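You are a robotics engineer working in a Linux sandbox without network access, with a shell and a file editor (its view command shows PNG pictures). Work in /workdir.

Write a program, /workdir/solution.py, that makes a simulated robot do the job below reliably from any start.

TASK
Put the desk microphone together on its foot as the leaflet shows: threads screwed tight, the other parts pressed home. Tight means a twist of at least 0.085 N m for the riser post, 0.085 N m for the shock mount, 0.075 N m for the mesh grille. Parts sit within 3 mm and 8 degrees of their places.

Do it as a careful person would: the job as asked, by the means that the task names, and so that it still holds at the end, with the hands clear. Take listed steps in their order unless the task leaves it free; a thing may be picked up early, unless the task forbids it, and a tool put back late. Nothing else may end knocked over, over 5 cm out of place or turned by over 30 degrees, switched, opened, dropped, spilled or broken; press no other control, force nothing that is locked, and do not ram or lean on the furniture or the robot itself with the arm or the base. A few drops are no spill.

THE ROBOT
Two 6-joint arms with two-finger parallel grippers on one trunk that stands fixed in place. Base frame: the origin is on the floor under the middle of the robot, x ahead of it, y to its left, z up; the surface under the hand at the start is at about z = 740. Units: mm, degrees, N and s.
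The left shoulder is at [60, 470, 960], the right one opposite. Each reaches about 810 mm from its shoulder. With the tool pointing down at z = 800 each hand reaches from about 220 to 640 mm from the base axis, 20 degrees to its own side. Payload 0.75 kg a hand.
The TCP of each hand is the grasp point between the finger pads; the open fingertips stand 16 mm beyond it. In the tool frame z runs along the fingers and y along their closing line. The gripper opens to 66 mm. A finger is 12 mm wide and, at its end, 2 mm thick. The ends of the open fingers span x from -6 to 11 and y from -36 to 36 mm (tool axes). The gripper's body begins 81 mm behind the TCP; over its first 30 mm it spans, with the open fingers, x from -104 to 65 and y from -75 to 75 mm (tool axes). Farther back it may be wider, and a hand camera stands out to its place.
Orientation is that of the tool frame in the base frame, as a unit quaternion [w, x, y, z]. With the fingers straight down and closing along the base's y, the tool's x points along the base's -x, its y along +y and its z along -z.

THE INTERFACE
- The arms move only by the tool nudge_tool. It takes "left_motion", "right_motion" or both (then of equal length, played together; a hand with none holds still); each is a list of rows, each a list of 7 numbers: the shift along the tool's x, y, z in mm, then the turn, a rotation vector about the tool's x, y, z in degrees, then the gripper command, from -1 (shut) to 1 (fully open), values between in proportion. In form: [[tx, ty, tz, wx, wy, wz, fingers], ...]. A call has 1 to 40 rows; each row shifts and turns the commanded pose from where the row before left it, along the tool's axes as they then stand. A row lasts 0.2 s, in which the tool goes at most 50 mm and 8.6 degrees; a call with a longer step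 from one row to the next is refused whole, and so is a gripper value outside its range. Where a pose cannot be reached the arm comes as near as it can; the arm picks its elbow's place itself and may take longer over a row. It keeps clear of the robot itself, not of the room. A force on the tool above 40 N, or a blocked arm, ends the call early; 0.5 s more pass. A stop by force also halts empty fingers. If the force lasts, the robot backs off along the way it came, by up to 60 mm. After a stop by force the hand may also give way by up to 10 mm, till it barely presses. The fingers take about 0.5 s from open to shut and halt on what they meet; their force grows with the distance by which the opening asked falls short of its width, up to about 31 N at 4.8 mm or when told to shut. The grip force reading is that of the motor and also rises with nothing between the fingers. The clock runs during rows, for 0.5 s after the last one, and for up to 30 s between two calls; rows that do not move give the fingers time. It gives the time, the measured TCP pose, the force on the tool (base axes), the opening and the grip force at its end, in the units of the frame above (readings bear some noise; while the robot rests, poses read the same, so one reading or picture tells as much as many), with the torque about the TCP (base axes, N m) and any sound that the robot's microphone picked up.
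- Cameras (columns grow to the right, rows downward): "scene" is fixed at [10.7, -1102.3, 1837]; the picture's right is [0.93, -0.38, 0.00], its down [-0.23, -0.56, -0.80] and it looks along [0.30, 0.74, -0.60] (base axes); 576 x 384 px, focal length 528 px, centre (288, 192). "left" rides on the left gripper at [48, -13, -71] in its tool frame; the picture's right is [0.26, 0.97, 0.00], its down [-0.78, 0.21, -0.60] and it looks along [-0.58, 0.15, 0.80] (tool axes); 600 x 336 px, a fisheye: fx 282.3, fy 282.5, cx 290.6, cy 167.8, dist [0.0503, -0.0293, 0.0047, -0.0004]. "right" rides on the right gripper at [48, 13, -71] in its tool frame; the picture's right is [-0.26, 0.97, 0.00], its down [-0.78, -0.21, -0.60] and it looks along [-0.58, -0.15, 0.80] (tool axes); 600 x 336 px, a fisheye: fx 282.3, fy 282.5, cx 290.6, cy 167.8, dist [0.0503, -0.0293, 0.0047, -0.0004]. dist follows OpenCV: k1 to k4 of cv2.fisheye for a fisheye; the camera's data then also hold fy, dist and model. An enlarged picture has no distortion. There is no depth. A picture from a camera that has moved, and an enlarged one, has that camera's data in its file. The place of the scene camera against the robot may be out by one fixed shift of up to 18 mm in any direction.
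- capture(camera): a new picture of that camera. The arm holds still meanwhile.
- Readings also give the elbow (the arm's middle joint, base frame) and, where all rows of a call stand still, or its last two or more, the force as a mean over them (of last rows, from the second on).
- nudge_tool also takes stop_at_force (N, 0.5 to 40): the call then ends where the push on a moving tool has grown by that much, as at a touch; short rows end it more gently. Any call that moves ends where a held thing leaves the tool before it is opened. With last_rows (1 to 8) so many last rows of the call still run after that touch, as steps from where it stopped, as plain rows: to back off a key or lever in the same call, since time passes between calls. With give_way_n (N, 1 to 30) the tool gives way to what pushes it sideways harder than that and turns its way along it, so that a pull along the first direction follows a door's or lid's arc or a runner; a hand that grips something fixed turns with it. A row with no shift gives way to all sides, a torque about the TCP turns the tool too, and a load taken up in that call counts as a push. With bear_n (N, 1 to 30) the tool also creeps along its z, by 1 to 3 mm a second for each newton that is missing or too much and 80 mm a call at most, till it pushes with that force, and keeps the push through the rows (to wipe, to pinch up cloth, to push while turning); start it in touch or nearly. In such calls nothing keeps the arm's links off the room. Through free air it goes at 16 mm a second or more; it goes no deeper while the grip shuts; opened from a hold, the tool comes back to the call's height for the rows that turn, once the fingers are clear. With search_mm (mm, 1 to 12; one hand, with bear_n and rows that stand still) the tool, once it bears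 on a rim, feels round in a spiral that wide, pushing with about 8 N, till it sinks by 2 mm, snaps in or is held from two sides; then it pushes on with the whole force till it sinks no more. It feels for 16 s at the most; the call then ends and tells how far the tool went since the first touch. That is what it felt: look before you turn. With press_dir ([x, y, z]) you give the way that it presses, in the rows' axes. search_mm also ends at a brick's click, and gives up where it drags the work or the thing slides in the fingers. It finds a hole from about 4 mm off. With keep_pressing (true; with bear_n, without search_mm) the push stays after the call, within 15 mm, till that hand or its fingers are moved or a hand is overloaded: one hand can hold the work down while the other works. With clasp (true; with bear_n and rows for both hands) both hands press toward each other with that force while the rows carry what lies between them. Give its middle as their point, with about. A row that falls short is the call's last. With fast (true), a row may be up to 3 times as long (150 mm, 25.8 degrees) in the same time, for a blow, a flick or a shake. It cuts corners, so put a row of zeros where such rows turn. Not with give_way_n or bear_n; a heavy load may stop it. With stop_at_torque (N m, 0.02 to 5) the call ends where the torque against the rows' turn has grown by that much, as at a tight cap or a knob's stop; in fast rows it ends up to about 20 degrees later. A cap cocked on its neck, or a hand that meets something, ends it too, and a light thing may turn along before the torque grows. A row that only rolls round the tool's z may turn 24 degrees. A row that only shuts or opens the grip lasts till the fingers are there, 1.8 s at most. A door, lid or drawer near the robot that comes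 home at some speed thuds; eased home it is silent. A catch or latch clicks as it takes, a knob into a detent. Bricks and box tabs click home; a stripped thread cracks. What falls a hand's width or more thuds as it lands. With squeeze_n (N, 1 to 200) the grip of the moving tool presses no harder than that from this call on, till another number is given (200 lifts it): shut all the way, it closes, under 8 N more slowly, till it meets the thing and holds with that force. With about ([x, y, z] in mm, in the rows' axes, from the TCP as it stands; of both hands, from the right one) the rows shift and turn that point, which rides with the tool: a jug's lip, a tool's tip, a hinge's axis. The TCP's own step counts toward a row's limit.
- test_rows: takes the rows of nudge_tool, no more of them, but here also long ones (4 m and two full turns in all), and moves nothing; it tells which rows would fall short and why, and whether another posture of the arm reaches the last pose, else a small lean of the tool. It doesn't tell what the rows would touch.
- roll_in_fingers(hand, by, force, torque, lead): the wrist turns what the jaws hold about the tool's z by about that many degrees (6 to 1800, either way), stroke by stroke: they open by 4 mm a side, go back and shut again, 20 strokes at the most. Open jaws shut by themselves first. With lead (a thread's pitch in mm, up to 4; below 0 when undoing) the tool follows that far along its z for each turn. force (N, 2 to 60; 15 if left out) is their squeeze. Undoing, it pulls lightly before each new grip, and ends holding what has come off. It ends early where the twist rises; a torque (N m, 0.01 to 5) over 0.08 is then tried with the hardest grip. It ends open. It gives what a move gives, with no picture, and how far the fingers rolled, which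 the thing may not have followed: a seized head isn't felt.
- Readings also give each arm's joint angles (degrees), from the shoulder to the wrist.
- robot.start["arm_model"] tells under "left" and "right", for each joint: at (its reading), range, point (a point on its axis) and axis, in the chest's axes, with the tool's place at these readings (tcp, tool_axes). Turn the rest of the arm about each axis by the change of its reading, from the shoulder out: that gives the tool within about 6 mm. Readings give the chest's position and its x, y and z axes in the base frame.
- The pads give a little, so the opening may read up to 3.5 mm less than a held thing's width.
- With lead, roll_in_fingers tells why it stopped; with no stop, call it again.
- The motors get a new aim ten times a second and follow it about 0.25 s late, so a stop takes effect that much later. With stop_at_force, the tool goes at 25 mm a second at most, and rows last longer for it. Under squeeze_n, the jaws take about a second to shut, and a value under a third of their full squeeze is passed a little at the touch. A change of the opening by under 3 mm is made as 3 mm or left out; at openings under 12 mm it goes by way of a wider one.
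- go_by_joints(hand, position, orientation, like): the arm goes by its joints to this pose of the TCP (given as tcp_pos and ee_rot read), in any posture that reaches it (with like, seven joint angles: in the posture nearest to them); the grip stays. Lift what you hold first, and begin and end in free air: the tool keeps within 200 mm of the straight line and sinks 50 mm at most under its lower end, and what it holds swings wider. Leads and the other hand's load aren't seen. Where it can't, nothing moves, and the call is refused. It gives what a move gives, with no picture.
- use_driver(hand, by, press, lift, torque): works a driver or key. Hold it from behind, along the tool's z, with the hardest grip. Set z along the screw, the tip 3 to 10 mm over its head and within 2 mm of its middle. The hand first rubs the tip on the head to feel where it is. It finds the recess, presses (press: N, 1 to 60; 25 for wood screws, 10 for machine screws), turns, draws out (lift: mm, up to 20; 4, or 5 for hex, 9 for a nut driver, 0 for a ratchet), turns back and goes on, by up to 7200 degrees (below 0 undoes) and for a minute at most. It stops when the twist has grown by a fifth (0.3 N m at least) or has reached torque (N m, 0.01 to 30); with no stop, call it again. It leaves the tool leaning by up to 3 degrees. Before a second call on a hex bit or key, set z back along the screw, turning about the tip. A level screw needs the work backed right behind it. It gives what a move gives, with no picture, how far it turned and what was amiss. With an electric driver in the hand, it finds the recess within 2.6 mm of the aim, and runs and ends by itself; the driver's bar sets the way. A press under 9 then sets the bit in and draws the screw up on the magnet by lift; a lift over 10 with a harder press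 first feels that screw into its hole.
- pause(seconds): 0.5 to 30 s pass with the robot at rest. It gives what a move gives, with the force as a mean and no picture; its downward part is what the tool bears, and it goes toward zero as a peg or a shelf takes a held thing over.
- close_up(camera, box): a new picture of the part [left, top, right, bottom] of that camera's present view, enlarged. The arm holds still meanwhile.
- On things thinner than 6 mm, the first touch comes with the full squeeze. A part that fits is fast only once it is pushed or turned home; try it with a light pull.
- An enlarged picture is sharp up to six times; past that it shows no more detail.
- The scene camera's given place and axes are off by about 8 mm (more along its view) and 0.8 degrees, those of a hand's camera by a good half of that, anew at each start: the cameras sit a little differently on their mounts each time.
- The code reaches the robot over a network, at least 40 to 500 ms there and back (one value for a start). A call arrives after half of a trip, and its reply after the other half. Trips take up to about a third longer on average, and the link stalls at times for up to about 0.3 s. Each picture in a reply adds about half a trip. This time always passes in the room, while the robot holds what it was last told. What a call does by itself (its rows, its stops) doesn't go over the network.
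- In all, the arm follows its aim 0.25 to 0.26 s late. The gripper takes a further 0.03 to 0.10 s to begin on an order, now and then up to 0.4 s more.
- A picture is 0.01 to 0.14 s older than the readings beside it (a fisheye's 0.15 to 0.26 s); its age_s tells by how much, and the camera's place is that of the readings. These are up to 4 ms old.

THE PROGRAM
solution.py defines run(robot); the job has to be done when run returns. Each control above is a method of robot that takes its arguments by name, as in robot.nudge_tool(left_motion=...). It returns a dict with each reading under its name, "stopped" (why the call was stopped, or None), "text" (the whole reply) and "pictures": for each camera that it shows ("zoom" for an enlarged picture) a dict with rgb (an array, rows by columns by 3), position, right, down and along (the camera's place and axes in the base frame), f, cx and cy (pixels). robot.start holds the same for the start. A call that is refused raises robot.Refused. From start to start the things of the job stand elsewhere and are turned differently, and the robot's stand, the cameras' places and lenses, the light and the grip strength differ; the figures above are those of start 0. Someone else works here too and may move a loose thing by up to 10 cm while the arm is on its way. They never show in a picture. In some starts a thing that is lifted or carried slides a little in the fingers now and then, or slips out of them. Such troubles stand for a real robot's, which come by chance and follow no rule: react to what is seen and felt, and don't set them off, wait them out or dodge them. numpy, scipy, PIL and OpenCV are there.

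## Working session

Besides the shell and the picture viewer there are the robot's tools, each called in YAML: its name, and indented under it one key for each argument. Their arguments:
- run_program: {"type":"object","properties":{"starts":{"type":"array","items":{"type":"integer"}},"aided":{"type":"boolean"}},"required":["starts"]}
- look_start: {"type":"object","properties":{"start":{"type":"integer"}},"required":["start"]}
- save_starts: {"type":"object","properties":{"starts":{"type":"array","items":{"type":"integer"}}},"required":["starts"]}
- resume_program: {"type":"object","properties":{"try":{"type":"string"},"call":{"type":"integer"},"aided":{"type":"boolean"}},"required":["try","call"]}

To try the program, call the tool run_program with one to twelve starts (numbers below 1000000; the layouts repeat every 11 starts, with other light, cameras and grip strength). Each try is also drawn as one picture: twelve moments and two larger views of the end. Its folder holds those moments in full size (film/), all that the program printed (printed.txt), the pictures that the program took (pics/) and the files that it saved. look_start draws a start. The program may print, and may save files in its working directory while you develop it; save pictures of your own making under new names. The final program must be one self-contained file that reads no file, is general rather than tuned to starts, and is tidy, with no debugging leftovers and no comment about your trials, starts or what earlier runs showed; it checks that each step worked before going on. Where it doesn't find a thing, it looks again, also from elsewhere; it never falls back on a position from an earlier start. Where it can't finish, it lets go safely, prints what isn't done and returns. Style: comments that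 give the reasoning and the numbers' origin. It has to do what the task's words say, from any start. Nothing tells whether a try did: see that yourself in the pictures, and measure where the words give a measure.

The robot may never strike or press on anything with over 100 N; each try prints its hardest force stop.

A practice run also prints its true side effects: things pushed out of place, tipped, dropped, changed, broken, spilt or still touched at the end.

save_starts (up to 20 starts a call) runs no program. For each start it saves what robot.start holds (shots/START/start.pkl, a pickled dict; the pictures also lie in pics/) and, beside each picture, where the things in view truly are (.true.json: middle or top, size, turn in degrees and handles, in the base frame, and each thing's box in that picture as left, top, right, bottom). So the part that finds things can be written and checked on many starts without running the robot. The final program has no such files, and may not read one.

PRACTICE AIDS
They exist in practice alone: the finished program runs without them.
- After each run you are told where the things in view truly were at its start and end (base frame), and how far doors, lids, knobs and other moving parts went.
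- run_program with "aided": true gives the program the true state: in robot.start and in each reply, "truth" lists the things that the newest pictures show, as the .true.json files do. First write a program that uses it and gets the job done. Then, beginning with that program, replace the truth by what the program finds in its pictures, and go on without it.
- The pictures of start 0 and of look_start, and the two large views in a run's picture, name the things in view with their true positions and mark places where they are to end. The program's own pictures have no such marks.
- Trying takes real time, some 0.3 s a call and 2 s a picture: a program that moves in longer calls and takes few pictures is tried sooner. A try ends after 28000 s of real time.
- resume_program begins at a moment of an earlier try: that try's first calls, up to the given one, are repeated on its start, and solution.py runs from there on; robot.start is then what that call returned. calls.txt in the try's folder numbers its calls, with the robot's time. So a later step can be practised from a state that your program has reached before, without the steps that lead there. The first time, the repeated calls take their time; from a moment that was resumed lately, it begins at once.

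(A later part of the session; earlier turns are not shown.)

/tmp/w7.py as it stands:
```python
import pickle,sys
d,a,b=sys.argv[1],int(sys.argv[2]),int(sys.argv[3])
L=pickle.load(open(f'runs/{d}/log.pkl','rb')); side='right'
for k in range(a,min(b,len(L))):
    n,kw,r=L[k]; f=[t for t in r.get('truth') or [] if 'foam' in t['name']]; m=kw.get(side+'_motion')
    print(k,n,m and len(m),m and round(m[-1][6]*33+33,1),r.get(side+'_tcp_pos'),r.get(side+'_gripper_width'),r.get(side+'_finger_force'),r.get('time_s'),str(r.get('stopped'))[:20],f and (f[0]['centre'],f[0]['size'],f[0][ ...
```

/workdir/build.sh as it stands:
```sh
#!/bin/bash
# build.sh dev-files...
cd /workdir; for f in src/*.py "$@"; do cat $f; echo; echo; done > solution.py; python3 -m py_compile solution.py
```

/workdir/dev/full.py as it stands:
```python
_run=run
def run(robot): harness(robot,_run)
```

```bash
cd /workdir; cat runs/034_start44/dbg.txt | cut -c1-230; python3 /tmp/w7.py 034_start44 17 60 | cut -c1-200
```

```text
   0   0 resumed /workdir/runs/027_start44/state_604_hover_foam.pkl
   3   1   in hand foam [0.12, 0.03, 0.13, 0.13, 0.16, 0.17, 0.06, 0.07, 0.03, 0.02, 0.17] [ 2.23  0.23 23.25] [-0.02 -0.   -1.  ] was [5.38 0.   4.37] [-0. -0. -1.] 38.5
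   8   1 put foam [ 43.67  31.88 101.72  -0.11  46.34   3.22] [ 0.45  0.7  -0.62] [-7.7 -8.5  7. ]
  10   1 STATE begin_foam 614
  14   3 study foam 0.95 0.42 [ 364.07 -181.05  739.83] [0. 0. 1.] 97 <361 -184 770 y132 t0>
  14   3 take foam right [ 43.73  31.82 102.11  -0.07  46.37  -3.02] 0.0 [ 0.  0. 32.]
  16   4   confirm foam 0.39 [-0.69 -0.1   0.08] [0. 0. 1.]
  20   4   at [0.19 1.68 0.44] [1.6 1.6 3.7]
  21   4   yield stop 7 45.2
  29   5   in hand foam [0.57, 0.25, 0.35, 0.24, 0.15, 0.13, 0.16, 0.36, 0.24, 0.34, 0.57] [0.14 0.   4.11] [-0.02  0.01 -1.  ] was [1.7  0.   3.08] [ 0. -0. -1.] 50.4
  36   8   confirm foot 0.51 [-0.01 -0.23  0.16] [0. 0. 1.]
  38   8   hover 44.18333333333334 [ 0.11 -0.18  0.11] [62.78 38.89 48.94  0.57 91.19  2.85]
  39   8   hover 43 [0.62 0.36 0.53] [62.83 38.77 49.46  0.51 90.88  3.21]
  39   8 STATE hover_foam 643
  40   8   down [ 0.46  1.83 28.74] F [ 6.6 12.1  2.2] Tz -0.02 w 50.4 <302 5 948 y144 t2> <302 5 756 y26 t0>
  46  10 check foam 0.64 [-0.27 -0.16  1.22] 0.1 foot [303.82   6.86 740.04] <302 5 920 y140 t0> <302 5 756 y26 t0> 1.08
  49  11   confirm foam 0.88 [ 0.27 -0.19  0.77] [0. 0. 1.]
  52  11   press 4 1.4 [-0.06 -0.32  1.99] F [  6.63 -14.14   4.62] Tz -0.06 w 8.8 <302 5 920 y140 t0> <302 5 756 y26 t0>
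  53  11   press 4 0.2 [-0.06 -0.32  1.99] F [-0.29  2.97  7.49] Tz -0.01 w 8.8 <301 4 919 y140 t1> <302 5 756 y26 t0> heard: snap
  59  13 check foam 0.71 [-0.08  0.03  0.42] 0.2 foot [304.44   6.82 740.61] <302 5 919 y140 t0> <302 5 756 y26 t0> 1.04
  59  13 END robot 1580 s, real 180 s, cpu 10 s
17 nudge_tool 6 66.0 [367.0, -182.6, 801.6] 65.5 0.0 1488.0 None ([361.0, -184.0, 770.0], [54.0, 54.0, 60.0], 0)
18 nudge_tool 3 66.0 [365.0, -181.7, 800.5] 65.5 0.1 1489.5 None ([361.0, -184.0, 770.0], [54.0, 54.0, 60.0], 0)
19 nudge_tool 3 66.0 [365.6, -183.5, 799.3] 65.5 0.2 1491.0 None ([361.0, -184.0, 770.0], [54.0, 54.0, 60.0], 0)
20 nudge_tool 7 66.0 [365.0, -184.7, 775.6] 65.5 0.1 1493.2 None ([361.0, -184.0, 770.0], [54.0, 54.0, 60.0], 0)
21 nudge_tool 3 47.0 [364.9, -184.7, 774.7] 45.2 1.4 1495.1 stopped in row 2 (ri ([361.0, -184.0, 770.0], [54.0, 54.0, 60.0], 1)
22 go_by_joints None None [364.7, -184.9, 774.7] 45.2 1.4 1496.2 None ([361.0, -185.0, 770.0], [54.0, 54.0, 60.0], 1)
23 nudge_tool 3 47.0 [364.8, -184.7, 774.9] 45.2 1.3 1497.7 None ([361.0, -185.0, 771.0], [54.0, 54.0, 60.0], 1)
24 nudge_tool 3 50.5 [364.8, -184.6, 775.0] 50.4 1.1 1499.3 None ([361.0, -184.0, 770.0], [54.0, 54.0, 60.0], 0)
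25 nudge_tool 3 50.5 [364.8, -184.6, 775.0] 50.4 1.4 1500.8 None ([361.0, -184.0, 770.0], [54.0, 54.0, 60.0], 0)
26 nudge_tool 3 50.5 [364.9, -184.5, 775.1] 50.4 0.2 1502.3 None ([361.0, -184.0, 770.0], [54.0, 54.0, 60.0], 0)
27 nudge_tool 9 50.5 [364.7, -185.4, 812.0] 50.4 0.7 1505.1 None ([361.0, -185.0, 807.0], [54.0, 54.0, 60.0], 0)
28 nudge_tool 21 50.5 [306.6, 3.5, 983.1] 50.4 0.4 1510.3 None ([302.0, 5.0, 979.0], [54.0, 54.0, 60.0], 0)
29 close_up None None None None None None None ([302.0, 5.0, 978.0], [54.0, 54.0, 60.0], 0)
30 nudge_tool 7 50.5 [308.3, 3.0, 980.5] 50.4 0.5 1513.5 None ([303.0, 4.0, 976.0], [54.0, 54.0, 60.0], 2)
31 nudge_tool 8 50.5 [264.5, 39.5, 992.7] 50.4 0.7 1516.0 None ([259.0, 41.0, 988.0], [54.0, 54.0, 60.0], 1)
32 close_up None None None None None None None ([259.0, 41.0, 988.0], [54.0, 54.0, 60.0], 1)
33 nudge_tool 10 50.5 [356.3, -16.7, 989.4] 50.4 0.6 1519.5 None ([352.0, -16.0, 985.0], [54.0, 54.0, 60.0], 2)
34 close_up None None None None None None None ([352.0, -16.0, 985.0], [54.0, 54.0, 60.0], 2)
35 nudge_tool 8 50.5 [314.1, 14.5, 990.3] 50.4 0.3 1522.5 None ([309.0, 15.0, 986.0], [54.0, 54.0, 60.0], 1)
36 close_up None None None None None None None ([309.0, 15.0, 986.0], [54.0, 54.0, 60.0], 1)
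37 nudge_tool 6 50.5 [307.1, 3.9, 976.4] 50.4 1.0 1526.0 None ([302.0, 5.0, 972.0], [54.0, 54.0, 60.0], 1)
38 nudge_tool 4 50.5 [306.8, 2.6, 968.0] 50.4 0.4 1527.7 None ([302.0, 4.0, 964.0], [54.0, 54.0, 60.0], 1)
39 nudge_tool 3 50.5 [306.3, 2.1, 966.4] 50.4 0.7 1529.2 None ([301.0, 3.0, 962.0], [54.0, 54.0, 60.0], 1)
40 nudge_tool 11 50.5 [307.2, 3.9, 952.6] 50.4 0.7 1532.3 None ([302.0, 5.0, 948.0], [54.0, 54.0, 60.0], 2)
41 nudge_tool 3 66.0 [306.7, 4.1, 951.2] 66.0 0.2 1534.4 None ([302.0, 5.0, 920.0], [54.0, 54.0, 60.0], 0)
42 nudge_tool 9 66.0 [306.3, 2.9, 1002.3] 66.0 0.0 1537.1 None ([302.0, 5.0, 920.0], [54.0, 54.0, 60.0], 0)
43 nudge_tool 13 66.0 [280.8, -55.1, 992.9] 66.0 0.0 1540.7 None ([302.0, 5.0, 920.0], [54.0, 54.0, 60.0], 0)
44 close_up None None None None None None None ([302.0, 5.0, 920.0], [54.0, 54.0, 60.0], 0)
45 nudge_tool 16 66.0 [238.3, 17.4, 998.9] 66.0 0.1 1545.4 None ([302.0, 5.0, 920.0], [54.0, 54.0, 60.0], 0)
46 close_up None None None None None None None ([302.0, 5.0, 920.0], [54.0, 54.0, 60.0], 0)
47 nudge_tool 28 66.0 [322.6, -523.0, 1066.7] 66.0 0.1 1554.9 None ([302.0, 5.0, 920.0], [54.0, 54.0, 60.0], 0)
48 nudge_tool None None [321.8, -522.9, 1066.3] 66.0 0.0 1561.0 None ([302.0, 5.0, 920.0], [54.0, 54.0, 60.0], 0)
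49 close_up None None None None None None None ([302.0, 5.0, 920.0], [54.0, 54.0, 60.0], 0)
50 nudge_tool None None [321.6, -522.9, 1066.3] 66.0 0.0 1563.8 None ([302.0, 5.0, 920.0], [54.0, 54.0, 60.0], 0)
51 nudge_tool None None [321.5, -522.9, 1066.3] 66.0 0.0 1565.0 None ([302.0, 5.0, 920.0], [54.0, 54.0, 60.0], 0)
52 nudge_tool None None [321.4, -522.9, 1066.3] 66.0 0.1 1567.1 None ([302.0, 5.0, 920.0], [54.0, 54.0, 60.0], 0)
53 nudge_tool None None [321.3, -522.9, 1066.3] 66.0 0.1 1569.0 None ([301.0, 4.0, 919.0], [54.0, 54.0, 60.0], 1)
54 go_by_joints None None [321.3, -522.9, 1066.4] 66.0 0.0 1570.1 None ([302.0, 4.0, 919.0], [54.0, 54.0, 60.0], 0)
55 nudge_tool None None [321.3, -522.9, 1066.4] 66.0 0.0 1572.4 None ([302.0, 5.0, 919.0], [54.0, 54.0, 60.0], 0)
56 nudge_tool None None [321.2, -522.9, 1066.5] 66.0 0.1 1575.9 None ([302.0, 5.0, 919.0], [54.0, 54.0, 60.0], 0)
57 close_up None None None None None None None ([302.0, 5.0, 919.0], [54.0, 54.0, 60.0], 0)
58 nudge_tool None None [321.1, -522.9, 1066.7] 66.0 0.0 1580.2 None ([302.0, 5.0, 919.0], [54.0, 54.0, 60.0], 0)
59 close_up None None None None None None None ([302.0, 5.0, 919.0], [54.0, 54.0, 60.0], 0)
```

resume_program:
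  try: "027_start52"
  call: 559
  aided: true

```text
start 52: the program ran to its end; ended at 1293 s after 67 calls; force stops 0; side effects: none; picture: runs/035_start52/film.png
truly, at the start (base frame, mm): stand foot middle [389.0, 137.0, 764.0], turned 81.0 degrees; riser post middle [305.0, 332.0, 750.0], turned -175.0 degrees; shock mount middle [526.0, 196.0, 767.0], turned -69.0 degrees; microphone body middle [535.0, 295.0, 767.0], turned -107.0 degrees; microphone capsule middle [394.0, 24.0, 763.0], turned 95.0 degrees; mesh grille middle [453.0, 0.0, 774.0], turned -90.0 degrees; foam windscreen middle [401.0, -147.0, 775.0], turned -141.0 degrees; pop filter middle [593.0, 2.0, 765.0], turned 0.0 degrees; beige project board middle [515.0, 120.0, 750.0], turned -90.0 degrees; microphone leaflet middle [783.0, 60.0, 873.0], turned -85.0 degrees
truly, at the end (base frame, mm): stand foot middle [302.0, 3.0, 756.0], turned 29.0 degrees; riser post middle [302.0, 3.0, 784.0], turned -61.0 degrees; shock mount middle [302.0, 3.0, 817.0], turned 177.0 degrees; microphone body middle [302.0, 3.0, 849.0], turned 13.0 degrees; mesh grille middle [302.0, 3.0, 903.0], turned -79.0 degrees; foam windscreen middle [302.0, 3.0, 919.0], turned -173.0 degrees; pop filter middle [593.0, 2.0, 765.0], turned 0.0 degrees; beige project board middle [515.0, 120.0, 750.0], turned -90.0 degrees
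```

```bash
cd /workdir; grep -E "TROUBLE|yield|down|check" runs/035_start52/dbg.txt | cut -c1-200; ./build.sh dev/log.py dev/dbg.py dev/full.py; python3 dev/fake.py 11 2>&1 | tail -3; cp -r src dev/src_036
```

```text
  19   4   yield stop 7 46.8
  41   8   down [ 0.07  0.97 24.89] F [2.7 3.6 5. ] Tz 0.03 w 50.4 <302 5 944 y-174 t2> <302 3 756 y29 t0>
  47  10 check foam 0.66 [-0.42 -0.23  1.67] 0.1 foot [304.03   6.   740.72] <302 3 920 y-173 t0> <302 3 756 y29 t0> 1.09
  67  13 check foam 0.66 [-0.13  0.02  0.45] 0.1 foot [304.     4.77 739.42] <302 3 919 y-173 t0> <302 3 756 y29 t0> 1.08
11 13s 2124 footL1 riseR2 riseR0 mounL3 bodyL0 bodyL1 bodyL0 capsL0 grilL4 grilL2 grilL0 foamR0 filtR7 filtR0
```

run_program:
  starts: [56,57,58,59,60,61,62,63,64,65,66,67]
  aided: true

```text
start 56: the program ran to its end; ended at 1638 s after 808 calls; force stops 0; side effects: none; picture: runs/036_start56/film.png
truly, at the start (base frame, mm): stand foot middle [479.0, 67.0, 764.0], turned 167.0 degrees; riser post middle [643.0, 329.0, 755.0], turned 89.0 degrees; shock mount middle [445.0, 281.0, 767.0], turned 41.0 degrees; microphone body middle [635.0, 201.0, 767.0], turned -167.0 degrees; microphone capsule middle [564.0, -105.0, 763.0], turned -13.0 degrees; mesh grille middle [367.0, -90.0, 760.0], turned 87.0 degrees; foam windscreen middle [535.0, -195.0, 775.0], turned -104.0 degrees; pop filter middle [643.0, -48.0, 765.0], turned 0.0 degrees; beige project board middle [565.0, 70.0, 750.0], turned -90.0 degrees
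truly, at the end (base frame, mm): stand foot middle [297.0, 5.0, 756.0], turned 27.0 degrees; riser post middle [297.0, 5.0, 784.0], turned -147.0 degrees; shock mount middle [297.0, 5.0, 817.0], turned -53.0 degrees; microphone body middle [297.0, 5.0, 849.0], turned -113.0 degrees; microphone capsule middle [297.0, 5.0, 890.0], turned 69.0 degrees; mesh grille middle [297.0, 5.0, 903.0], turned 178.0 degrees; foam windscreen middle [297.0, 5.0, 919.0], turned -128.0 degrees; pop filter middle [320.0, -41.0, 853.0], turned -152.0 degrees
The microphone is put together.

start 57: the program ran to its end; ended at 1907 s after 860 calls; force stops 0; side effects: none; picture: runs/036_start57/film.png
truly, at the start (base frame, mm): stand foot middle [459.0, 90.0, 764.0], turned -1.0 degrees; riser post middle [455.0, -24.0, 758.0], turned 121.0 degrees; shock mount middle [533.0, 266.0, 767.0], turned 129.0 degrees; microphone body middle [667.0, 90.0, 767.0], turned -180.0 degrees; microphone capsule middle [567.0, 67.0, 763.0], turned 174.0 degrees; mesh grille middle [507.0, -168.0, 768.0], turned -68.0 degrees; foam windscreen middle [423.0, -139.0, 775.0], turned -111.0 degrees; pop filter middle [643.0, -48.0, 765.0], turned 0.0 degrees; beige project board middle [565.0, 70.0, 750.0], turned -90.0 degrees
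truly, at the end (base frame, mm): stand foot middle [301.0, 8.0, 756.0], turned 33.0 degrees; riser post middle [301.0, 8.0, 784.0], turned 175.0 degrees; shock mount middle [301.0, 8.0, 817.0], turned 15.0 degrees; microphone body middle [301.0, 8.0, 849.0], turned -145.0 degrees; mesh grille middle [301.0, 8.0, 903.0], turned 2.0 degrees; foam windscreen middle [301.0, 8.0, 919.0], turned -56.0 degrees; pop filter middle [329.0, -35.0, 853.0], turned -149.0 degrees
The microphone is put together.

start 58: the program ran to its end; ended at 1540 s after 709 calls; force stops 0; side effects: none; picture: runs/036_start58/film.png
truly, at the start (base frame, mm): stand foot middle [426.0, 118.0, 764.0], turned -172.0 degrees; riser post middle [512.0, 345.0, 758.0], turned -1.0 degrees; shock mount middle [397.0, 320.0, 767.0], turned 151.0 degrees; microphone body middle [619.0, 302.0, 767.0], turned 151.0 degrees; microphone capsule middle [503.0, 244.0, 763.0], turned 85.0 degrees; mesh grille middle [334.0, 19.0, 760.0], turned -156.0 degrees; foam windscreen middle [505.0, -43.0, 778.0], turned 19.0 degrees; pop filter middle [591.0, 7.0, 765.0], turned -1.0 degrees; beige project board middle [515.0, 126.0, 750.0], turned -91.0 degrees
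truly, at the end (base frame, mm): stand foot middle [295.0, 16.0, 756.0], turned 19.0 degrees; riser post middle [295.0, 16.0, 784.0], turned -153.0 degrees; shock mount middle [295.0, 16.0, 817.0], turned 81.0 degrees; microphone body middle [295.0, 16.0, 849.0], turned -107.0 degrees; microphone capsule middle [295.0, 16.0, 891.0], turned 47.0 degrees; mesh grille middle [295.0, 16.0, 903.0], turned 168.0 degrees; foam windscreen middle [295.0, 16.0, 919.0], turned 75.0 degrees; pop filter middle [312.0, -32.0, 853.0], turned -160.0 degrees
The microphone is put together.

start 59: the program ran to its end; ended at 1559 s after 683 calls; force stops 0; side effects: none; picture: runs/036_start59/film.png
truly, at the start (base frame, mm): stand foot middle [477.0, -87.0, 764.0], turned 75.0 degrees; riser post middle [534.0, 84.0, 758.0], turned -94.0 degrees; shock mount middle [450.0, 187.0, 767.0], turned 104.0 degrees; microphone body middle [676.0, 110.0, 767.0], turned -146.0 degrees; microphone capsule middle [546.0, 248.0, 753.0], turned -30.0 degrees; mesh grille middle [374.0, -345.0, 760.0], turned -47.0 degrees; foam windscreen middle [539.0, -245.0, 778.0], turned -79.0 degrees; pop filter middle [643.0, -148.0, 765.0], turned 0.0 degrees; beige project board middle [565.0, -30.0, 750.0], turned -90.0 degrees
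truly, at the end (base frame, mm): stand foot middle [311.0, -1.0, 756.0], turned 31.0 degrees; riser post middle [311.0, -1.0, 784.0], turned -43.0 degrees; shock mount middle [311.0, -1.0, 817.0], turned 34.0 degrees; microphone body middle [311.0, -1.0, 849.0], turned 11.0 degrees; microphone capsule middle [311.0, -1.0, 890.0], turned 46.0 degrees; mesh grille middle [311.0, -1.0, 903.0], turned 99.0 degrees; foam windscreen middle [311.0, -1.0, 919.0], turned -44.0 degrees; pop filter middle [337.0, -45.0, 853.0], turned -150.0 degrees; teal t-shirt middle [580.0, 720.0, 742.0], its own corners (two of the hem, then the upper outer ends) [[212.0, 969.0, 742.0], [213.0, 471.0, 742.0], [762.0, 358.0, 741.0], [761.0, 1082.0, 741.0]], the middle of its top edge [893.0, 720.0, 742.0], 100% lying open
The microphone is put together.

start 60: the program ran to its end; ended at 1551 s after 737 calls; force stops 0; side effects: none; picture: runs/036_start60/film.png
truly, at the start (base frame, mm): stand foot middle [429.0, 42.0, 763.0], turned 140.0 degrees; riser post middle [592.0, 307.0, 758.0], turned -104.0 degrees; shock mount middle [471.0, 256.0, 767.0], turned -42.0 degrees; microphone body middle [664.0, 230.0, 767.0], turned 110.0 degrees; microphone capsule middle [483.0, 177.0, 763.0], turned -126.0 degrees; mesh grille middle [549.0, -122.0, 768.0], turned 115.0 degrees; foam windscreen middle [421.0, -159.0, 775.0], turned 120.0 degrees; pop filter middle [643.0, -48.0, 765.0], turned 0.0 degrees; beige project board middle [565.0, 70.0, 750.0], turned -90.0 degrees
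truly, at the end (base frame, mm): stand foot middle [297.0, 16.0, 756.0], turned 24.0 degrees; riser post middle [297.0, 16.0, 784.0], turned 156.0 degrees; shock mount middle [297.0, 16.0, 817.0], turned -92.0 degrees; microphone body middle [297.0, 16.0, 849.0], turned -61.0 degrees; microphone capsule middle [297.0, 16.0, 890.0], turned 175.0 degrees; mesh grille middle [297.0, 16.0, 903.0], turned -42.0 degrees; foam windscreen middle [297.0, 16.0, 919.0], turned -163.0 degrees; pop filter middle [318.0, -30.0, 853.0], turned -158.0 degrees
The microphone is put together.

start 61: the program ran to its end; ended at 1629 s after 666 calls; force stops 1, the hardest at 40 N; side effects: none; picture: runs/036_start61/film.png
truly, at the start (base frame, mm): stand foot middle [442.0, 11.0, 763.0], turned -5.0 degrees; riser post middle [520.0, -171.0, 758.0], turned 107.0 degrees; shock mount middle [483.0, 160.0, 767.0], turned 145.0 degrees; microphone body middle [644.0, 7.0, 767.0], turned -147.0 degrees; microphone capsule middle [577.0, -209.0, 763.0], turned -11.0 degrees; mesh grille middle [447.0, -274.0, 768.0], turned 120.0 degrees; foam windscreen middle [541.0, -337.0, 770.0], turned -153.0 degrees; pop filter middle [650.0, -176.0, 765.0], turned -1.0 degrees; beige project board middle [574.0, -57.0, 750.0], turned -91.0 degrees
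truly, at the end (base frame, mm): stand foot middle [298.0, 10.0, 756.0], turned 9.0 degrees; riser post middle [298.0, 10.0, 784.0], turned 57.0 degrees; shock mount middle [298.0, 10.0, 817.0], turned 19.0 degrees; microphone body middle [298.0, 10.0, 849.0], turned -55.0 degrees; mesh grille middle [298.0, 10.0, 903.0], turned -83.0 degrees; foam windscreen middle [298.0, 10.0, 919.0], turned -108.0 degrees; pop filter middle [306.0, -40.0, 853.0], turned -172.0 degrees; teal t-shirt middle [580.0, 670.0, 742.0], its own corners (two of the hem, then the upper outer ends) [[213.0, 919.0, 742.0], [213.0, 421.0, 742.0], [763.0, 308.0, 741.0], [762.0, 1032.0, 741.0]], the middle of its top edge [893.0, 670.0, 742.0], 100% lying open
The microphone is put together.

start 62: the program ran to its end; ended at 2078 s after 939 calls; force stops 0; side effects: none; picture: runs/036_start62/film.png
truly, at the start (base frame, mm): stand foot middle [455.0, 66.0, 764.0], turned 87.0 degrees; riser post middle [347.0, 164.0, 750.0], turned -24.0 degrees; shock mount middle [448.0, 290.0, 767.0], turned -63.0 degrees; microphone body middle [675.0, 132.0, 767.0], turned -91.0 degrees; microphone capsule middle [576.0, 279.0, 763.0], turned -39.0 degrees; mesh grille middle [446.0, -146.0, 768.0], turned 31.0 degrees; foam windscreen middle [551.0, -77.0, 778.0], turned -153.0 degrees; pop filter middle [643.0, -48.0, 765.0], turned 0.0 degrees; beige project board middle [565.0, 70.0, 750.0], turned -90.0 degrees
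truly, at the end (base frame, mm): stand foot middle [302.0, 4.0, 756.0], turned 33.0 degrees; riser post middle [302.0, 4.0, 784.0], turned 134.0 degrees; shock mount middle [302.0, 4.0, 817.0], turned -131.0 degrees; microphone body middle [302.0, 4.0, 849.0], turned 4.0 degrees; microphone capsule middle [302.0, 4.0, 890.0], turned -88.0 degrees; mesh grille middle [302.0, 4.0, 903.0], turned -68.0 degrees; pop filter middle [330.0, -39.0, 853.0], turned -149.0 degrees
The microphone is put together.

start 63: the program ran to its end; ended at 1478 s after 748 calls; force stops 0; side effects: none; picture: runs/036_start63/film.png
truly, at the start (base frame, mm): stand foot middle [389.0, 137.0, 764.0], turned 81.0 degrees; riser post middle [305.0, 332.0, 750.0], turned -175.0 degrees; shock mount middle [526.0, 196.0, 767.0], turned -69.0 degrees; microphone body middle [535.0, 295.0, 767.0], turned -107.0 degrees; microphone capsule middle [394.0, 24.0, 763.0], turned 95.0 degrees; mesh grille middle [453.0, 0.0, 774.0], turned -90.0 degrees; foam windscreen middle [401.0, -147.0, 775.0], turned -141.0 degrees; pop filter middle [593.0, 2.0, 765.0], turned 0.0 degrees; beige project board middle [515.0, 120.0, 750.0], turned -90.0 degrees
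truly, at the end (base frame, mm): stand foot middle [299.0, 6.0, 756.0], turned 34.0 degrees; riser post middle [299.0, 6.0, 784.0], turned -48.0 degrees; shock mount middle [299.0, 6.0, 817.0], turned -162.0 degrees; microphone body middle [299.0, 6.0, 849.0], turned 24.0 degrees; microphone capsule middle [299.0, 6.0, 891.0], turned 113.0 degrees; mesh grille middle [299.0, 6.0, 903.0], turned -75.0 degrees; foam windscreen middle [299.0, 6.0, 919.0], turned -164.0 degrees; pop filter middle [327.0, -36.0, 853.0], turned -148.0 degrees
The microphone is put together.

start 64: the program ran to its end; ended at 1941 s after 718 calls; force stops 0; side effects: none; picture: runs/036_start64/film.png
truly, at the start (base frame, mm): stand foot middle [493.0, -50.0, 764.0], turned 180.0 degrees; riser post middle [481.0, 56.0, 758.0], turned -172.0 degrees; shock mount middle [564.0, 189.0, 767.0], turned -93.0 degrees; microphone body middle [680.0, 183.0, 767.0], turned 101.0 degrees; microphone capsule middle [482.0, 233.0, 755.0], turned -156.0 degrees; mesh grille middle [490.0, -182.0, 768.0], turned 83.0 degrees; foam windscreen middle [491.0, -292.0, 776.0], turned 162.0 degrees; pop filter middle [643.0, -148.0, 765.0], turned 0.0 degrees; beige project board middle [565.0, -30.0, 750.0], turned -90.0 degrees
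truly, at the end (base frame, mm): stand foot middle [305.0, 3.0, 756.0], turned 35.0 degrees; riser post middle [305.0, 3.0, 784.0], turned -138.0 degrees; shock mount middle [305.0, 3.0, 817.0], turned -167.0 degrees; microphone body middle [305.0, 3.0, 849.0], turned -37.0 degrees; microphone capsule middle [305.0, 3.0, 890.0], turned -141.0 degrees; mesh grille middle [305.0, 3.0, 903.0], turned -3.0 degrees; foam windscreen middle [305.0, 3.0, 919.0], turned 138.0 degrees; pop filter middle [334.0, -39.0, 853.0], turned -145.0 degrees
The microphone is put together.

start 65: the program ran to its end; ended at 1561 s after 739 calls; force stops 0; side effects: none; picture: runs/036_start65/film.png
truly, at the start (base frame, mm): stand foot middle [529.0, -27.0, 764.0], turned -91.0 degrees; riser post middle [489.0, 131.0, 758.0], turned 111.0 degrees; shock mount middle [510.0, 216.0, 767.0], turned -111.0 degrees; microphone body middle [592.0, 183.0, 767.0], turned -78.0 degrees; microphone capsule middle [426.0, -140.0, 753.0], turned 90.0 degrees; mesh grille middle [522.0, -170.0, 768.0], turned -92.0 degrees; foam windscreen middle [487.0, -254.0, 778.0], turned -111.0 degrees; pop filter middle [645.0, -147.0, 765.0], turned -1.0 degrees; beige project board middle [569.0, -28.0, 750.0], turned -91.0 degrees
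truly, at the end (base frame, mm): stand foot middle [289.0, 17.0, 756.0], turned 21.0 degrees; riser post middle [289.0, 17.0, 784.0], turned -14.0 degrees; shock mount middle [289.0, 17.0, 817.0], turned -159.0 degrees; microphone body middle [289.0, 17.0, 849.0], turned 5.0 degrees; microphone capsule middle [289.0, 17.0, 890.0], turned 37.0 degrees; foam windscreen middle [289.0, 17.0, 919.0], turned -67.0 degrees; pop filter middle [308.0, -31.0, 853.0], turned -159.0 degrees; teal t-shirt middle [580.0, 720.0, 742.0], its own corners (two of the hem, then the upper outer ends) [[213.0, 969.0, 742.0], [213.0, 471.0, 742.0], [763.0, 358.0, 741.0], [762.0, 1082.0, 741.0]], the middle of its top edge [893.0, 720.0, 742.0], 100% lying open
The microphone is put together.

start 66: the program ran to its end; ended at 1465 s after 718 calls; force stops 0; side effects: none; picture: runs/036_start66/film.png
truly, at the start (base frame, mm): stand foot middle [525.0, 70.0, 764.0], turned -90.0 degrees; riser post middle [427.0, -121.0, 755.0], turned -179.0 degrees; shock mount middle [455.0, 341.0, 761.0], turned 71.0 degrees; microphone body middle [642.0, 237.0, 767.0], turned -129.0 degrees; microphone capsule middle [456.0, 190.0, 763.0], turned -116.0 degrees; mesh grille middle [477.0, -60.0, 768.0], turned -115.0 degrees; foam windscreen middle [473.0, -178.0, 778.0], turned 180.0 degrees; pop filter middle [643.0, -48.0, 765.0], turned 0.0 degrees; beige project board middle [565.0, 70.0, 750.0], turned -90.0 degrees
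truly, at the end (base frame, mm): stand foot middle [295.0, 5.0, 756.0], turned 29.0 degrees; riser post middle [295.0, 5.0, 784.0], turned 10.0 degrees; shock mount middle [295.0, 5.0, 817.0], turned 86.0 degrees; microphone body middle [295.0, 5.0, 849.0], turned -117.0 degrees; microphone capsule middle [295.0, 5.0, 891.0], turned -135.0 degrees; mesh grille middle [295.0, 5.0, 903.0], turned 80.0 degrees; foam windscreen middle [295.0, 5.0, 919.0], turned -168.0 degrees; pop filter middle [320.0, -40.0, 853.0], turned -148.0 degrees
The microphone is put together.

start 67: the program ran to its end; ended at 1572 s after 748 calls; force stops 0; side effects: none; picture: runs/036_start67/film.png
truly, at the start (base frame, mm): stand foot middle [479.0, 67.0, 764.0], turned 167.0 degrees; riser post middle [643.0, 329.0, 755.0], turned 89.0 degrees; shock mount middle [445.0, 281.0, 767.0], turned 41.0 degrees; microphone body middle [635.0, 201.0, 767.0], turned -167.0 degrees; microphone capsule middle [564.0, -105.0, 763.0], turned -13.0 degrees; mesh grille middle [367.0, -90.0, 760.0], turned 87.0 degrees; foam windscreen middle [535.0, -195.0, 775.0], turned -104.0 degrees; pop filter middle [643.0, -48.0, 765.0], turned 0.0 degrees; beige project board middle [565.0, 70.0, 750.0], turned -90.0 degrees
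truly, at the end (base frame, mm): stand foot middle [297.0, 8.0, 756.0], turned 34.0 degrees; riser post middle [297.0, 8.0, 784.0], turned -144.0 degrees; shock mount middle [297.0, 8.0, 817.0], turned -14.0 degrees; microphone body middle [297.0, 8.0, 849.0], turned -111.0 degrees; mesh grille middle [297.0, 8.0, 903.0], turned 87.0 degrees; foam windscreen middle [297.0, 8.0, 919.0], turned -128.0 degrees; pop filter middle [325.0, -34.0, 853.0], turned -145.0 degrees
The microphone is put together.
```

```bash
cd /workdir; for d in runs/036_*; do echo "== $d $(tail -1 $d/dbg.txt)"; grep -E "TROUBLE|yield" $d/dbg.txt | cut -c1-170; done; grep -E "check|twist" runs/036_start62/dbg.txt | cut -c1-200
```

```text
== runs/036_start56  808 184 END robot 1638 s, real 2590 s, cpu 200 s
 130  47 TROUBLE the grille can't be brought to its place as it is held
 686 155   yield stop 7 45.7
== runs/036_start57  860 184 END robot 1907 s, real 2861 s, cpu 188 s
  93  33 TROUBLE the fingers shut to 18.8 mm on the riser
 418  91 TROUBLE the body is not where it was
 699 149   yield stop 7 46.9
== runs/036_start58  709 154 END robot 1540 s, real 2422 s, cpu 158 s
 585 125   yield stop 7 48.5
 609 129   yield stop 7 47.5
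== runs/036_start59  683 153 END robot 1558 s, real 2423 s, cpu 154 s
 574 127   yield stop 7 47.3
== runs/036_start60  737 172 END robot 1551 s, real 2491 s, cpu 173 s
 229  61 TROUBLE the left arm was stopped: stopped in row 8 (left hand): the held thing left the tool; the commanded pose is now the measured one
== runs/036_start61  666 143 END robot 1629 s, real 2422 s, cpu 154 s
 330  71 TROUBLE the left arm was stopped: stopped in row 5 (left hand): the force on the tool passed its limit at 40 N (the readings are from after the stop); the comman
== runs/036_start62  939 223 END robot 2078 s, real 3108 s, cpu 256 s
 158  51 TROUBLE the left arm was stopped: stopped in row 7 (left hand): the held thing left the tool; the commanded pose is now the measured one
 226  69 TROUBLE the right arm was stopped: stopped in row 15 (right hand): the held thing left the tool; the commanded pose is now the measured one
 593 143 TROUBLE the grille can't be brought to its place as it is held
 622 151 TROUBLE the grille can't be brought to its place as it is held
 629 153 TROUBLE the right arm was stopped: stopped in row 4 (right hand): the held thing left the tool; the commanded pose is now the measured one
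 830 197   yield stop 7 46.9
== runs/036_start63  748 161 END robot 1478 s, real 2375 s, cpu 156 s
== runs/036_start64  718 162 END robot 1940 s, real 2866 s, cpu 174 s
 446 106 TROUBLE the grille can't be brought to its place as it is held
 599 134   yield stop 7 46.9
 667 149 TROUBLE there is no free way for the right arm
== runs/036_start65  739 161 END robot 1561 s, real 2494 s, cpu 174 s
 399  89 TROUBLE the capsule can't be brought to its place as it is held
 606 131   yield stop 7 47.4
 677 146 TROUBLE the filter can't be brought to its place as it is held
== runs/036_start66  718 155 END robot 1465 s, real 2342 s, cpu 160 s
 602 130   yield stop 7 46.8
== runs/036_start67  748 163 END robot 1572 s, real 2492 s, cpu 177 s
 122  42 TROUBLE the grille can't be brought to its place as it is held
 641 138   yield stop 7 47.0
 352  93   twist 0.212 <305 3 784 y139 t0>
 359  95 check riser 0.62 [0.   0.08 0.  ] 0.5 foot [306.02   4.11 741.11] <305 3 784 y139 t0> <305 3 756 y37 t0> 0.92
 438 108   twist 0.514 <303 4 817 y-131 t0>
 445 110 check mount 0.76 [-0.04  0.09  0.1 ] 0.1 foot [304.73   6.16 740.91] <303 4 817 y-131 t0> <303 4 756 y32 t0> 1.21
 533 129 check body 0.6 [-0.25 -0.3  -0.17] 0.4 foot [303.86   5.94 741.15] <303 4 849 y4 t0> <303 4 756 y32 t0> 0.9
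 579 139 check capsule 0.72 [-0.23 -0.1  -1.16] 0.7 foot [304.87   5.68 740.66] <303 4 890 y-88 t0> <303 4 756 y32 t0> 1.21
 788 188   twist 0.276 <302 4 903 y-68 t0>
 795 190 check grille 0.61 [0.15 0.07 0.05] 0.6 foot [301.53   5.24 739.53] <302 4 903 y-68 t0> <302 4 756 y33 t0> 1.09
 856 203 check foam 0.56 [-0.04  0.18  0.97] 0.4 foot [301.39   5.67 739.43] <302 4 920 y-156 t0> <302 4 756 y33 t0> 1.04
 867 206 check foam 0.59 [ 0.04 -0.12  0.61] 0.2 foot [304.21   5.86 740.57] <302 4 919 y-156 t0> <302 4 756 y33 t0> 1.02
 937 223 check filter 0.51 [0.05 0.03 0.49] 0.3 foot [303.47   3.9  741.02] <330 -39 853 y-149 t0> <302 4 756 y33 t0> 1.0
```

View /workdir/runs/036_start62/film.png

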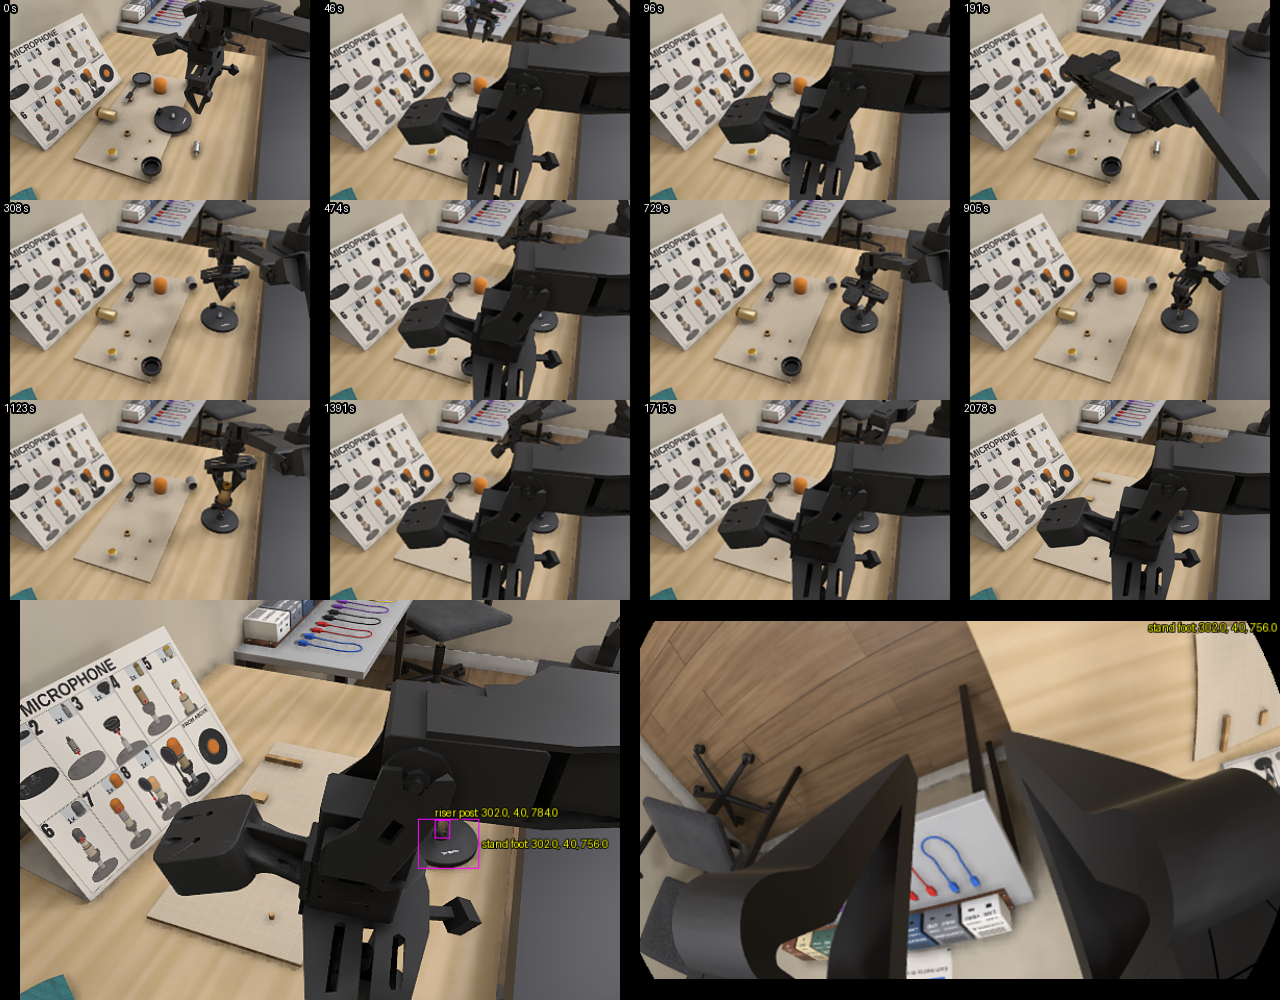

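```bash
cd /workdir; for d in runs/036_*; do echo "$d $(grep -E 'twist' $d/dbg.txt | awk '{printf "%s ", $4}') | $(grep -c snap $d/dbg.txt)"; done; grep -B14 -A22 TROUBLE runs/036_start61/dbg.txt | cut -c1-220; echo; grep -B8 -A10 "no free way" runs/036_start64/dbg.txt | cut -c1-220
```

```text
runs/036_start56 0.204 0.458 0.168  | 4
runs/036_start57 0.157 0.464 0.317  | 4
runs/036_start58 0.142 0.458 0.18  | 3
runs/036_start59 0.222 0.618 0.248  | 4
runs/036_start60 0.26 0.513 0.184  | 4
runs/036_start61 0.301 0.404 0.309  | 4
runs/036_start62 0.212 0.514 0.276  | 4
runs/036_start63 0.08 0.229 0.431 0.089 0.25  | 4
runs/036_start64 0.207 0.176 0.089 0.119  | 4
runs/036_start65 0.197 0.387 0.094 0.338  | 4
runs/036_start66 0.252 0.289 0.333  | 4
runs/036_start67 0.18 0.307 0.139  | 4
 283  65   confirm mount 0.79 [ 1.   -0.18 -0.94] [0. 0. 1.]
 287  65   width 56.3
 290  65   stroke 270 False 2.5 [-3.32  0.85  1.25] F [-2.1  1.6  7. ] Tz -0.03 w 55.4 <303 1 818 y114 t0> <303 1 756 y27 t0>
 294  66   confirm mount 0.78 [ 0.7   0.2  -0.41] [0. 0. 1.]
 298  66   width 55.4
 301  66   stroke 78 True 3.6 [-0.99  0.42  0.84] F [-0.1 -1.5 -0.1] Tz 0.18 w 55.4 <302 2 817 y38 t0> <302 2 756 y25 t0> stopped in row 11 (left hand): the torque grew by the amount asked; the commanded pose is now the 
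 306  66   twist 0.404 <302 3 817 y26 t0>
 313  68 check mount 0.76 [-0.27  0.08  0.12] 0.2 foot [296.1    4.35 738.82] <302 3 817 y26 t0> <302 3 756 y16 t0> 1.15
 313  68 STATE begin_body 313
 317  70 study body 0.97 0.65 [657.8  -16.96 766.86] [-0.56  0.83  0.01] 29 <643 7 767 y-147 t90>
 317  70 take body left [ 35.05  68.5   42.19  28.24  25.12 -44.83] 3.7 [ 0.  0. 45.]
 319  71   confirm body 0.74 [ 0.34 -0.52 -0.25] [-0.55  0.83  0.  ]
 327  71   at [ 0.25  0.4  -2.74] [-17.4  11.3   4.4]
 328  71   width 37.1
 330  71 TROUBLE the left arm was stopped: stopped in row 5 (left hand): the force on the tool passed its limit at 40 N (the readings are from after the stop); the commanded pose is now the measured one
 333  72   in hand body [0.84, 0.42, 0.43, 0.46, 0.3, 0.28, 0.35, 0.37, 0.29, 0.45, 0.84] [ 5.81 -0.07 10.19] [ 0.69  0.01 -0.73] was [5.61 0.   9.74] [ 0.67  0.   -0.74] 37.1
 335  73   in hand body [0.81, 0.53, 0.34, 0.39, 0.21, 0.22, 0.34, 0.27, 0.55, 0.3, 0.81] [ 5.86 -0.02 10.13] [ 0.68  0.   -0.73] was [ 5.81 -0.07 10.19] [ 0.69  0.01 -0.73] 37.1
 339  73 put body [ 12.28  57.88  58.7   15.35 103.71  20.33] [-1.24  1.13 -0.13] [-0.1  0.1  8.7]
 345  75 study foot 1.13 0.6 [296.28   4.18 738.93] [-0.  0.  1.] -75 <302 3 756 y16 t0>
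 345  75 STATE begin_body 345
 349  77 study body 1.24 0.68 [455.93 329.01 739.62] [-0. -0.  1.] 93 <463 326 775 y6 t0>
 349  77 take body left [ 19.88  29.98 102.15  -0.25  47.86  12.93] 0.1 [ 0.  0. 45.]
 351  78   confirm body 0.69 [ 0.44 -0.25  0.22] [-0. -0.  1.]
 353  78   at [-0.82 -0.58 -0.64] [ 2.8 -1.   3.3]
 354  78   width 37.1
 357  79   in hand body [0.85, 0.47, 0.57, 0.47, 0.38, 0.48, 0.41, 0.5, 0.44, 0.31, 0.85] [3.61 0.02 4.41] [ 0.  0. -1.] was [3.47 0.   4.21] [ 0.  0. -1.] 37.1
 364  82   confirm foot 0.63 [-0.16  0.3   0.15] [-0. -0.  1.]
 368  82   hover 25.5 [ 0.14  0.7  -0.23] [63.34 39.15 63.65 -0.26 77.27  3.79]
 370  82   hover 18 [ 0.47  0.36 -1.44] [63.3  39.37 64.48 -0.13 76.2   3.09]
 370  82 STATE hover_body 370
 371  82   down [-0.08  0.07  5.44] F [ 1.7 -0.6  3.1] Tz 0.03 w 37.1 <301 3 855 y-47 t0> <302 3 756 y16 t0>
 372  83   in hand body [0.78, 0.49, 0.51, 0.47, 0.38, 0.43, 0.44, 0.4, 0.4, 0.38, 0.78] [ 3.88 -0.09  4.34] [-0.01  0.01 -1.  ] was [3.61 0.02 4.41] [ 0.  0. -1.] 37.1
 372  83   sunk? [-1.09  0.49  5.28] F [ 1.7 -0.6  3.1] Tz 0.03 w 37.1 <301 3 855 y-47 t0> <302 3 756 y16 t0>
 373  83   press 4 1.0 [0.   0.   5.28] F [ 3.76 -4.92 10.97] Tz -0.02 w 37.1 <301 3 850 y-47 t0> <301 3 756 y16 t0>
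 374  83   press 4 1.0 [0.   0.   5.28] F [ 2.47 -3.01 11.44] Tz -0.05 w 37.1 <301 3 850 y-47 t0> <301 3 756 y16 t0>
 375  83   press 9 0.9 [0.   0.   5.28] F [ 0.51  0.79 13.79] Tz -0.05 w 37.1 <301 2 850 y-47 t0> <301 3 756 y16 t0>
 376  83   press 14 0.8 [0.   0.   5.28] F [ 2.37 -3.18 17.16] Tz -0.00 w 37.1 <301 2 850 y-48 t0> <301 3 756 y16 t0>

 647 145 STATE begin_filter 647
 652 147 study filter 1.17 0.54 [638.96 -47.7  763.13] [-0.01 -1.    0.01] 74 <643 -148 765 y0 t90>
 652 147 take filter right [ 22.37  68.15  36.67  28.01  57.45 -81.24] 3.6 [  0.   0. 100.]
 654 148   confirm filter 0.75 [0.14 1.11 0.07] [-0. -1.  0.]
 656 148   at [ 0.92 -0.37 -0.79] [-18.9  -8.5   3.2]
 657 148   width 5.7
 660 149   in hand filter [0.72, 0.53, 0.44, 0.45, 0.24, 0.27, 0.49, 0.45, 0.16, 0.46, 0.72] [4.87 0.07 6.34] [ 0.85 -0.01 -0.52] was [3.97 0.   4.5 ] [ 0.87 -0.   -0.5 ] 5.7
 665 149 put filter [ 66.19  39.3   99.38 -36.28  59.39 118.04] [-0.87 -0.82  0.72] [-0.2  0.   1.8]
 667 149 TROUBLE there is no free way for the right arm
 674 151 study foot 1.01 0.79 [300.59   6.05 740.15] [-0.01  0.    1.  ] -55 <305 3 756 y35 t0>
 674 151 STATE begin_filter 674
 679 153 study filter 1.21 0.63 [ 395.7  -198.41  747.17] [-0.86  0.51 -0.02] 145 <317 -152 746 y-120 t91>
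 679 153 take filter right [ 56.56  34.71 107.01 -37.86  43.7  -63.76] 2.0 [ 0.  0. 38.]
 681 154   confirm filter 0.76 [-0.89 -0.86  0.29] [-0.86  0.51 -0.02]
 686 154   at [1.43 1.44 0.88] [-3.9 -5.6  4.2]
 687 154   width 14.8
 690 155   in hand filter [0.69, 0.5, 0.65, 0.61, 0.5, 0.45, 0.65, 0.34, 0.4, 0.55, 0.69] [ 5.24  0.17 12.48] [-0.91 -0.01 -0.41] was [ 3.25  0.   11.12] [-0.92 -0.   -0.4 ] 14.8
 697 158   confirm foot 0.64 [-0.58 -1.23 -0.36] [-0.    0.01  1.  ]
 700 158   hover 20.7 [0.59 0.24 0.88] [  36.28   46.74   89.64   73.94   71.45 -133.31]
```

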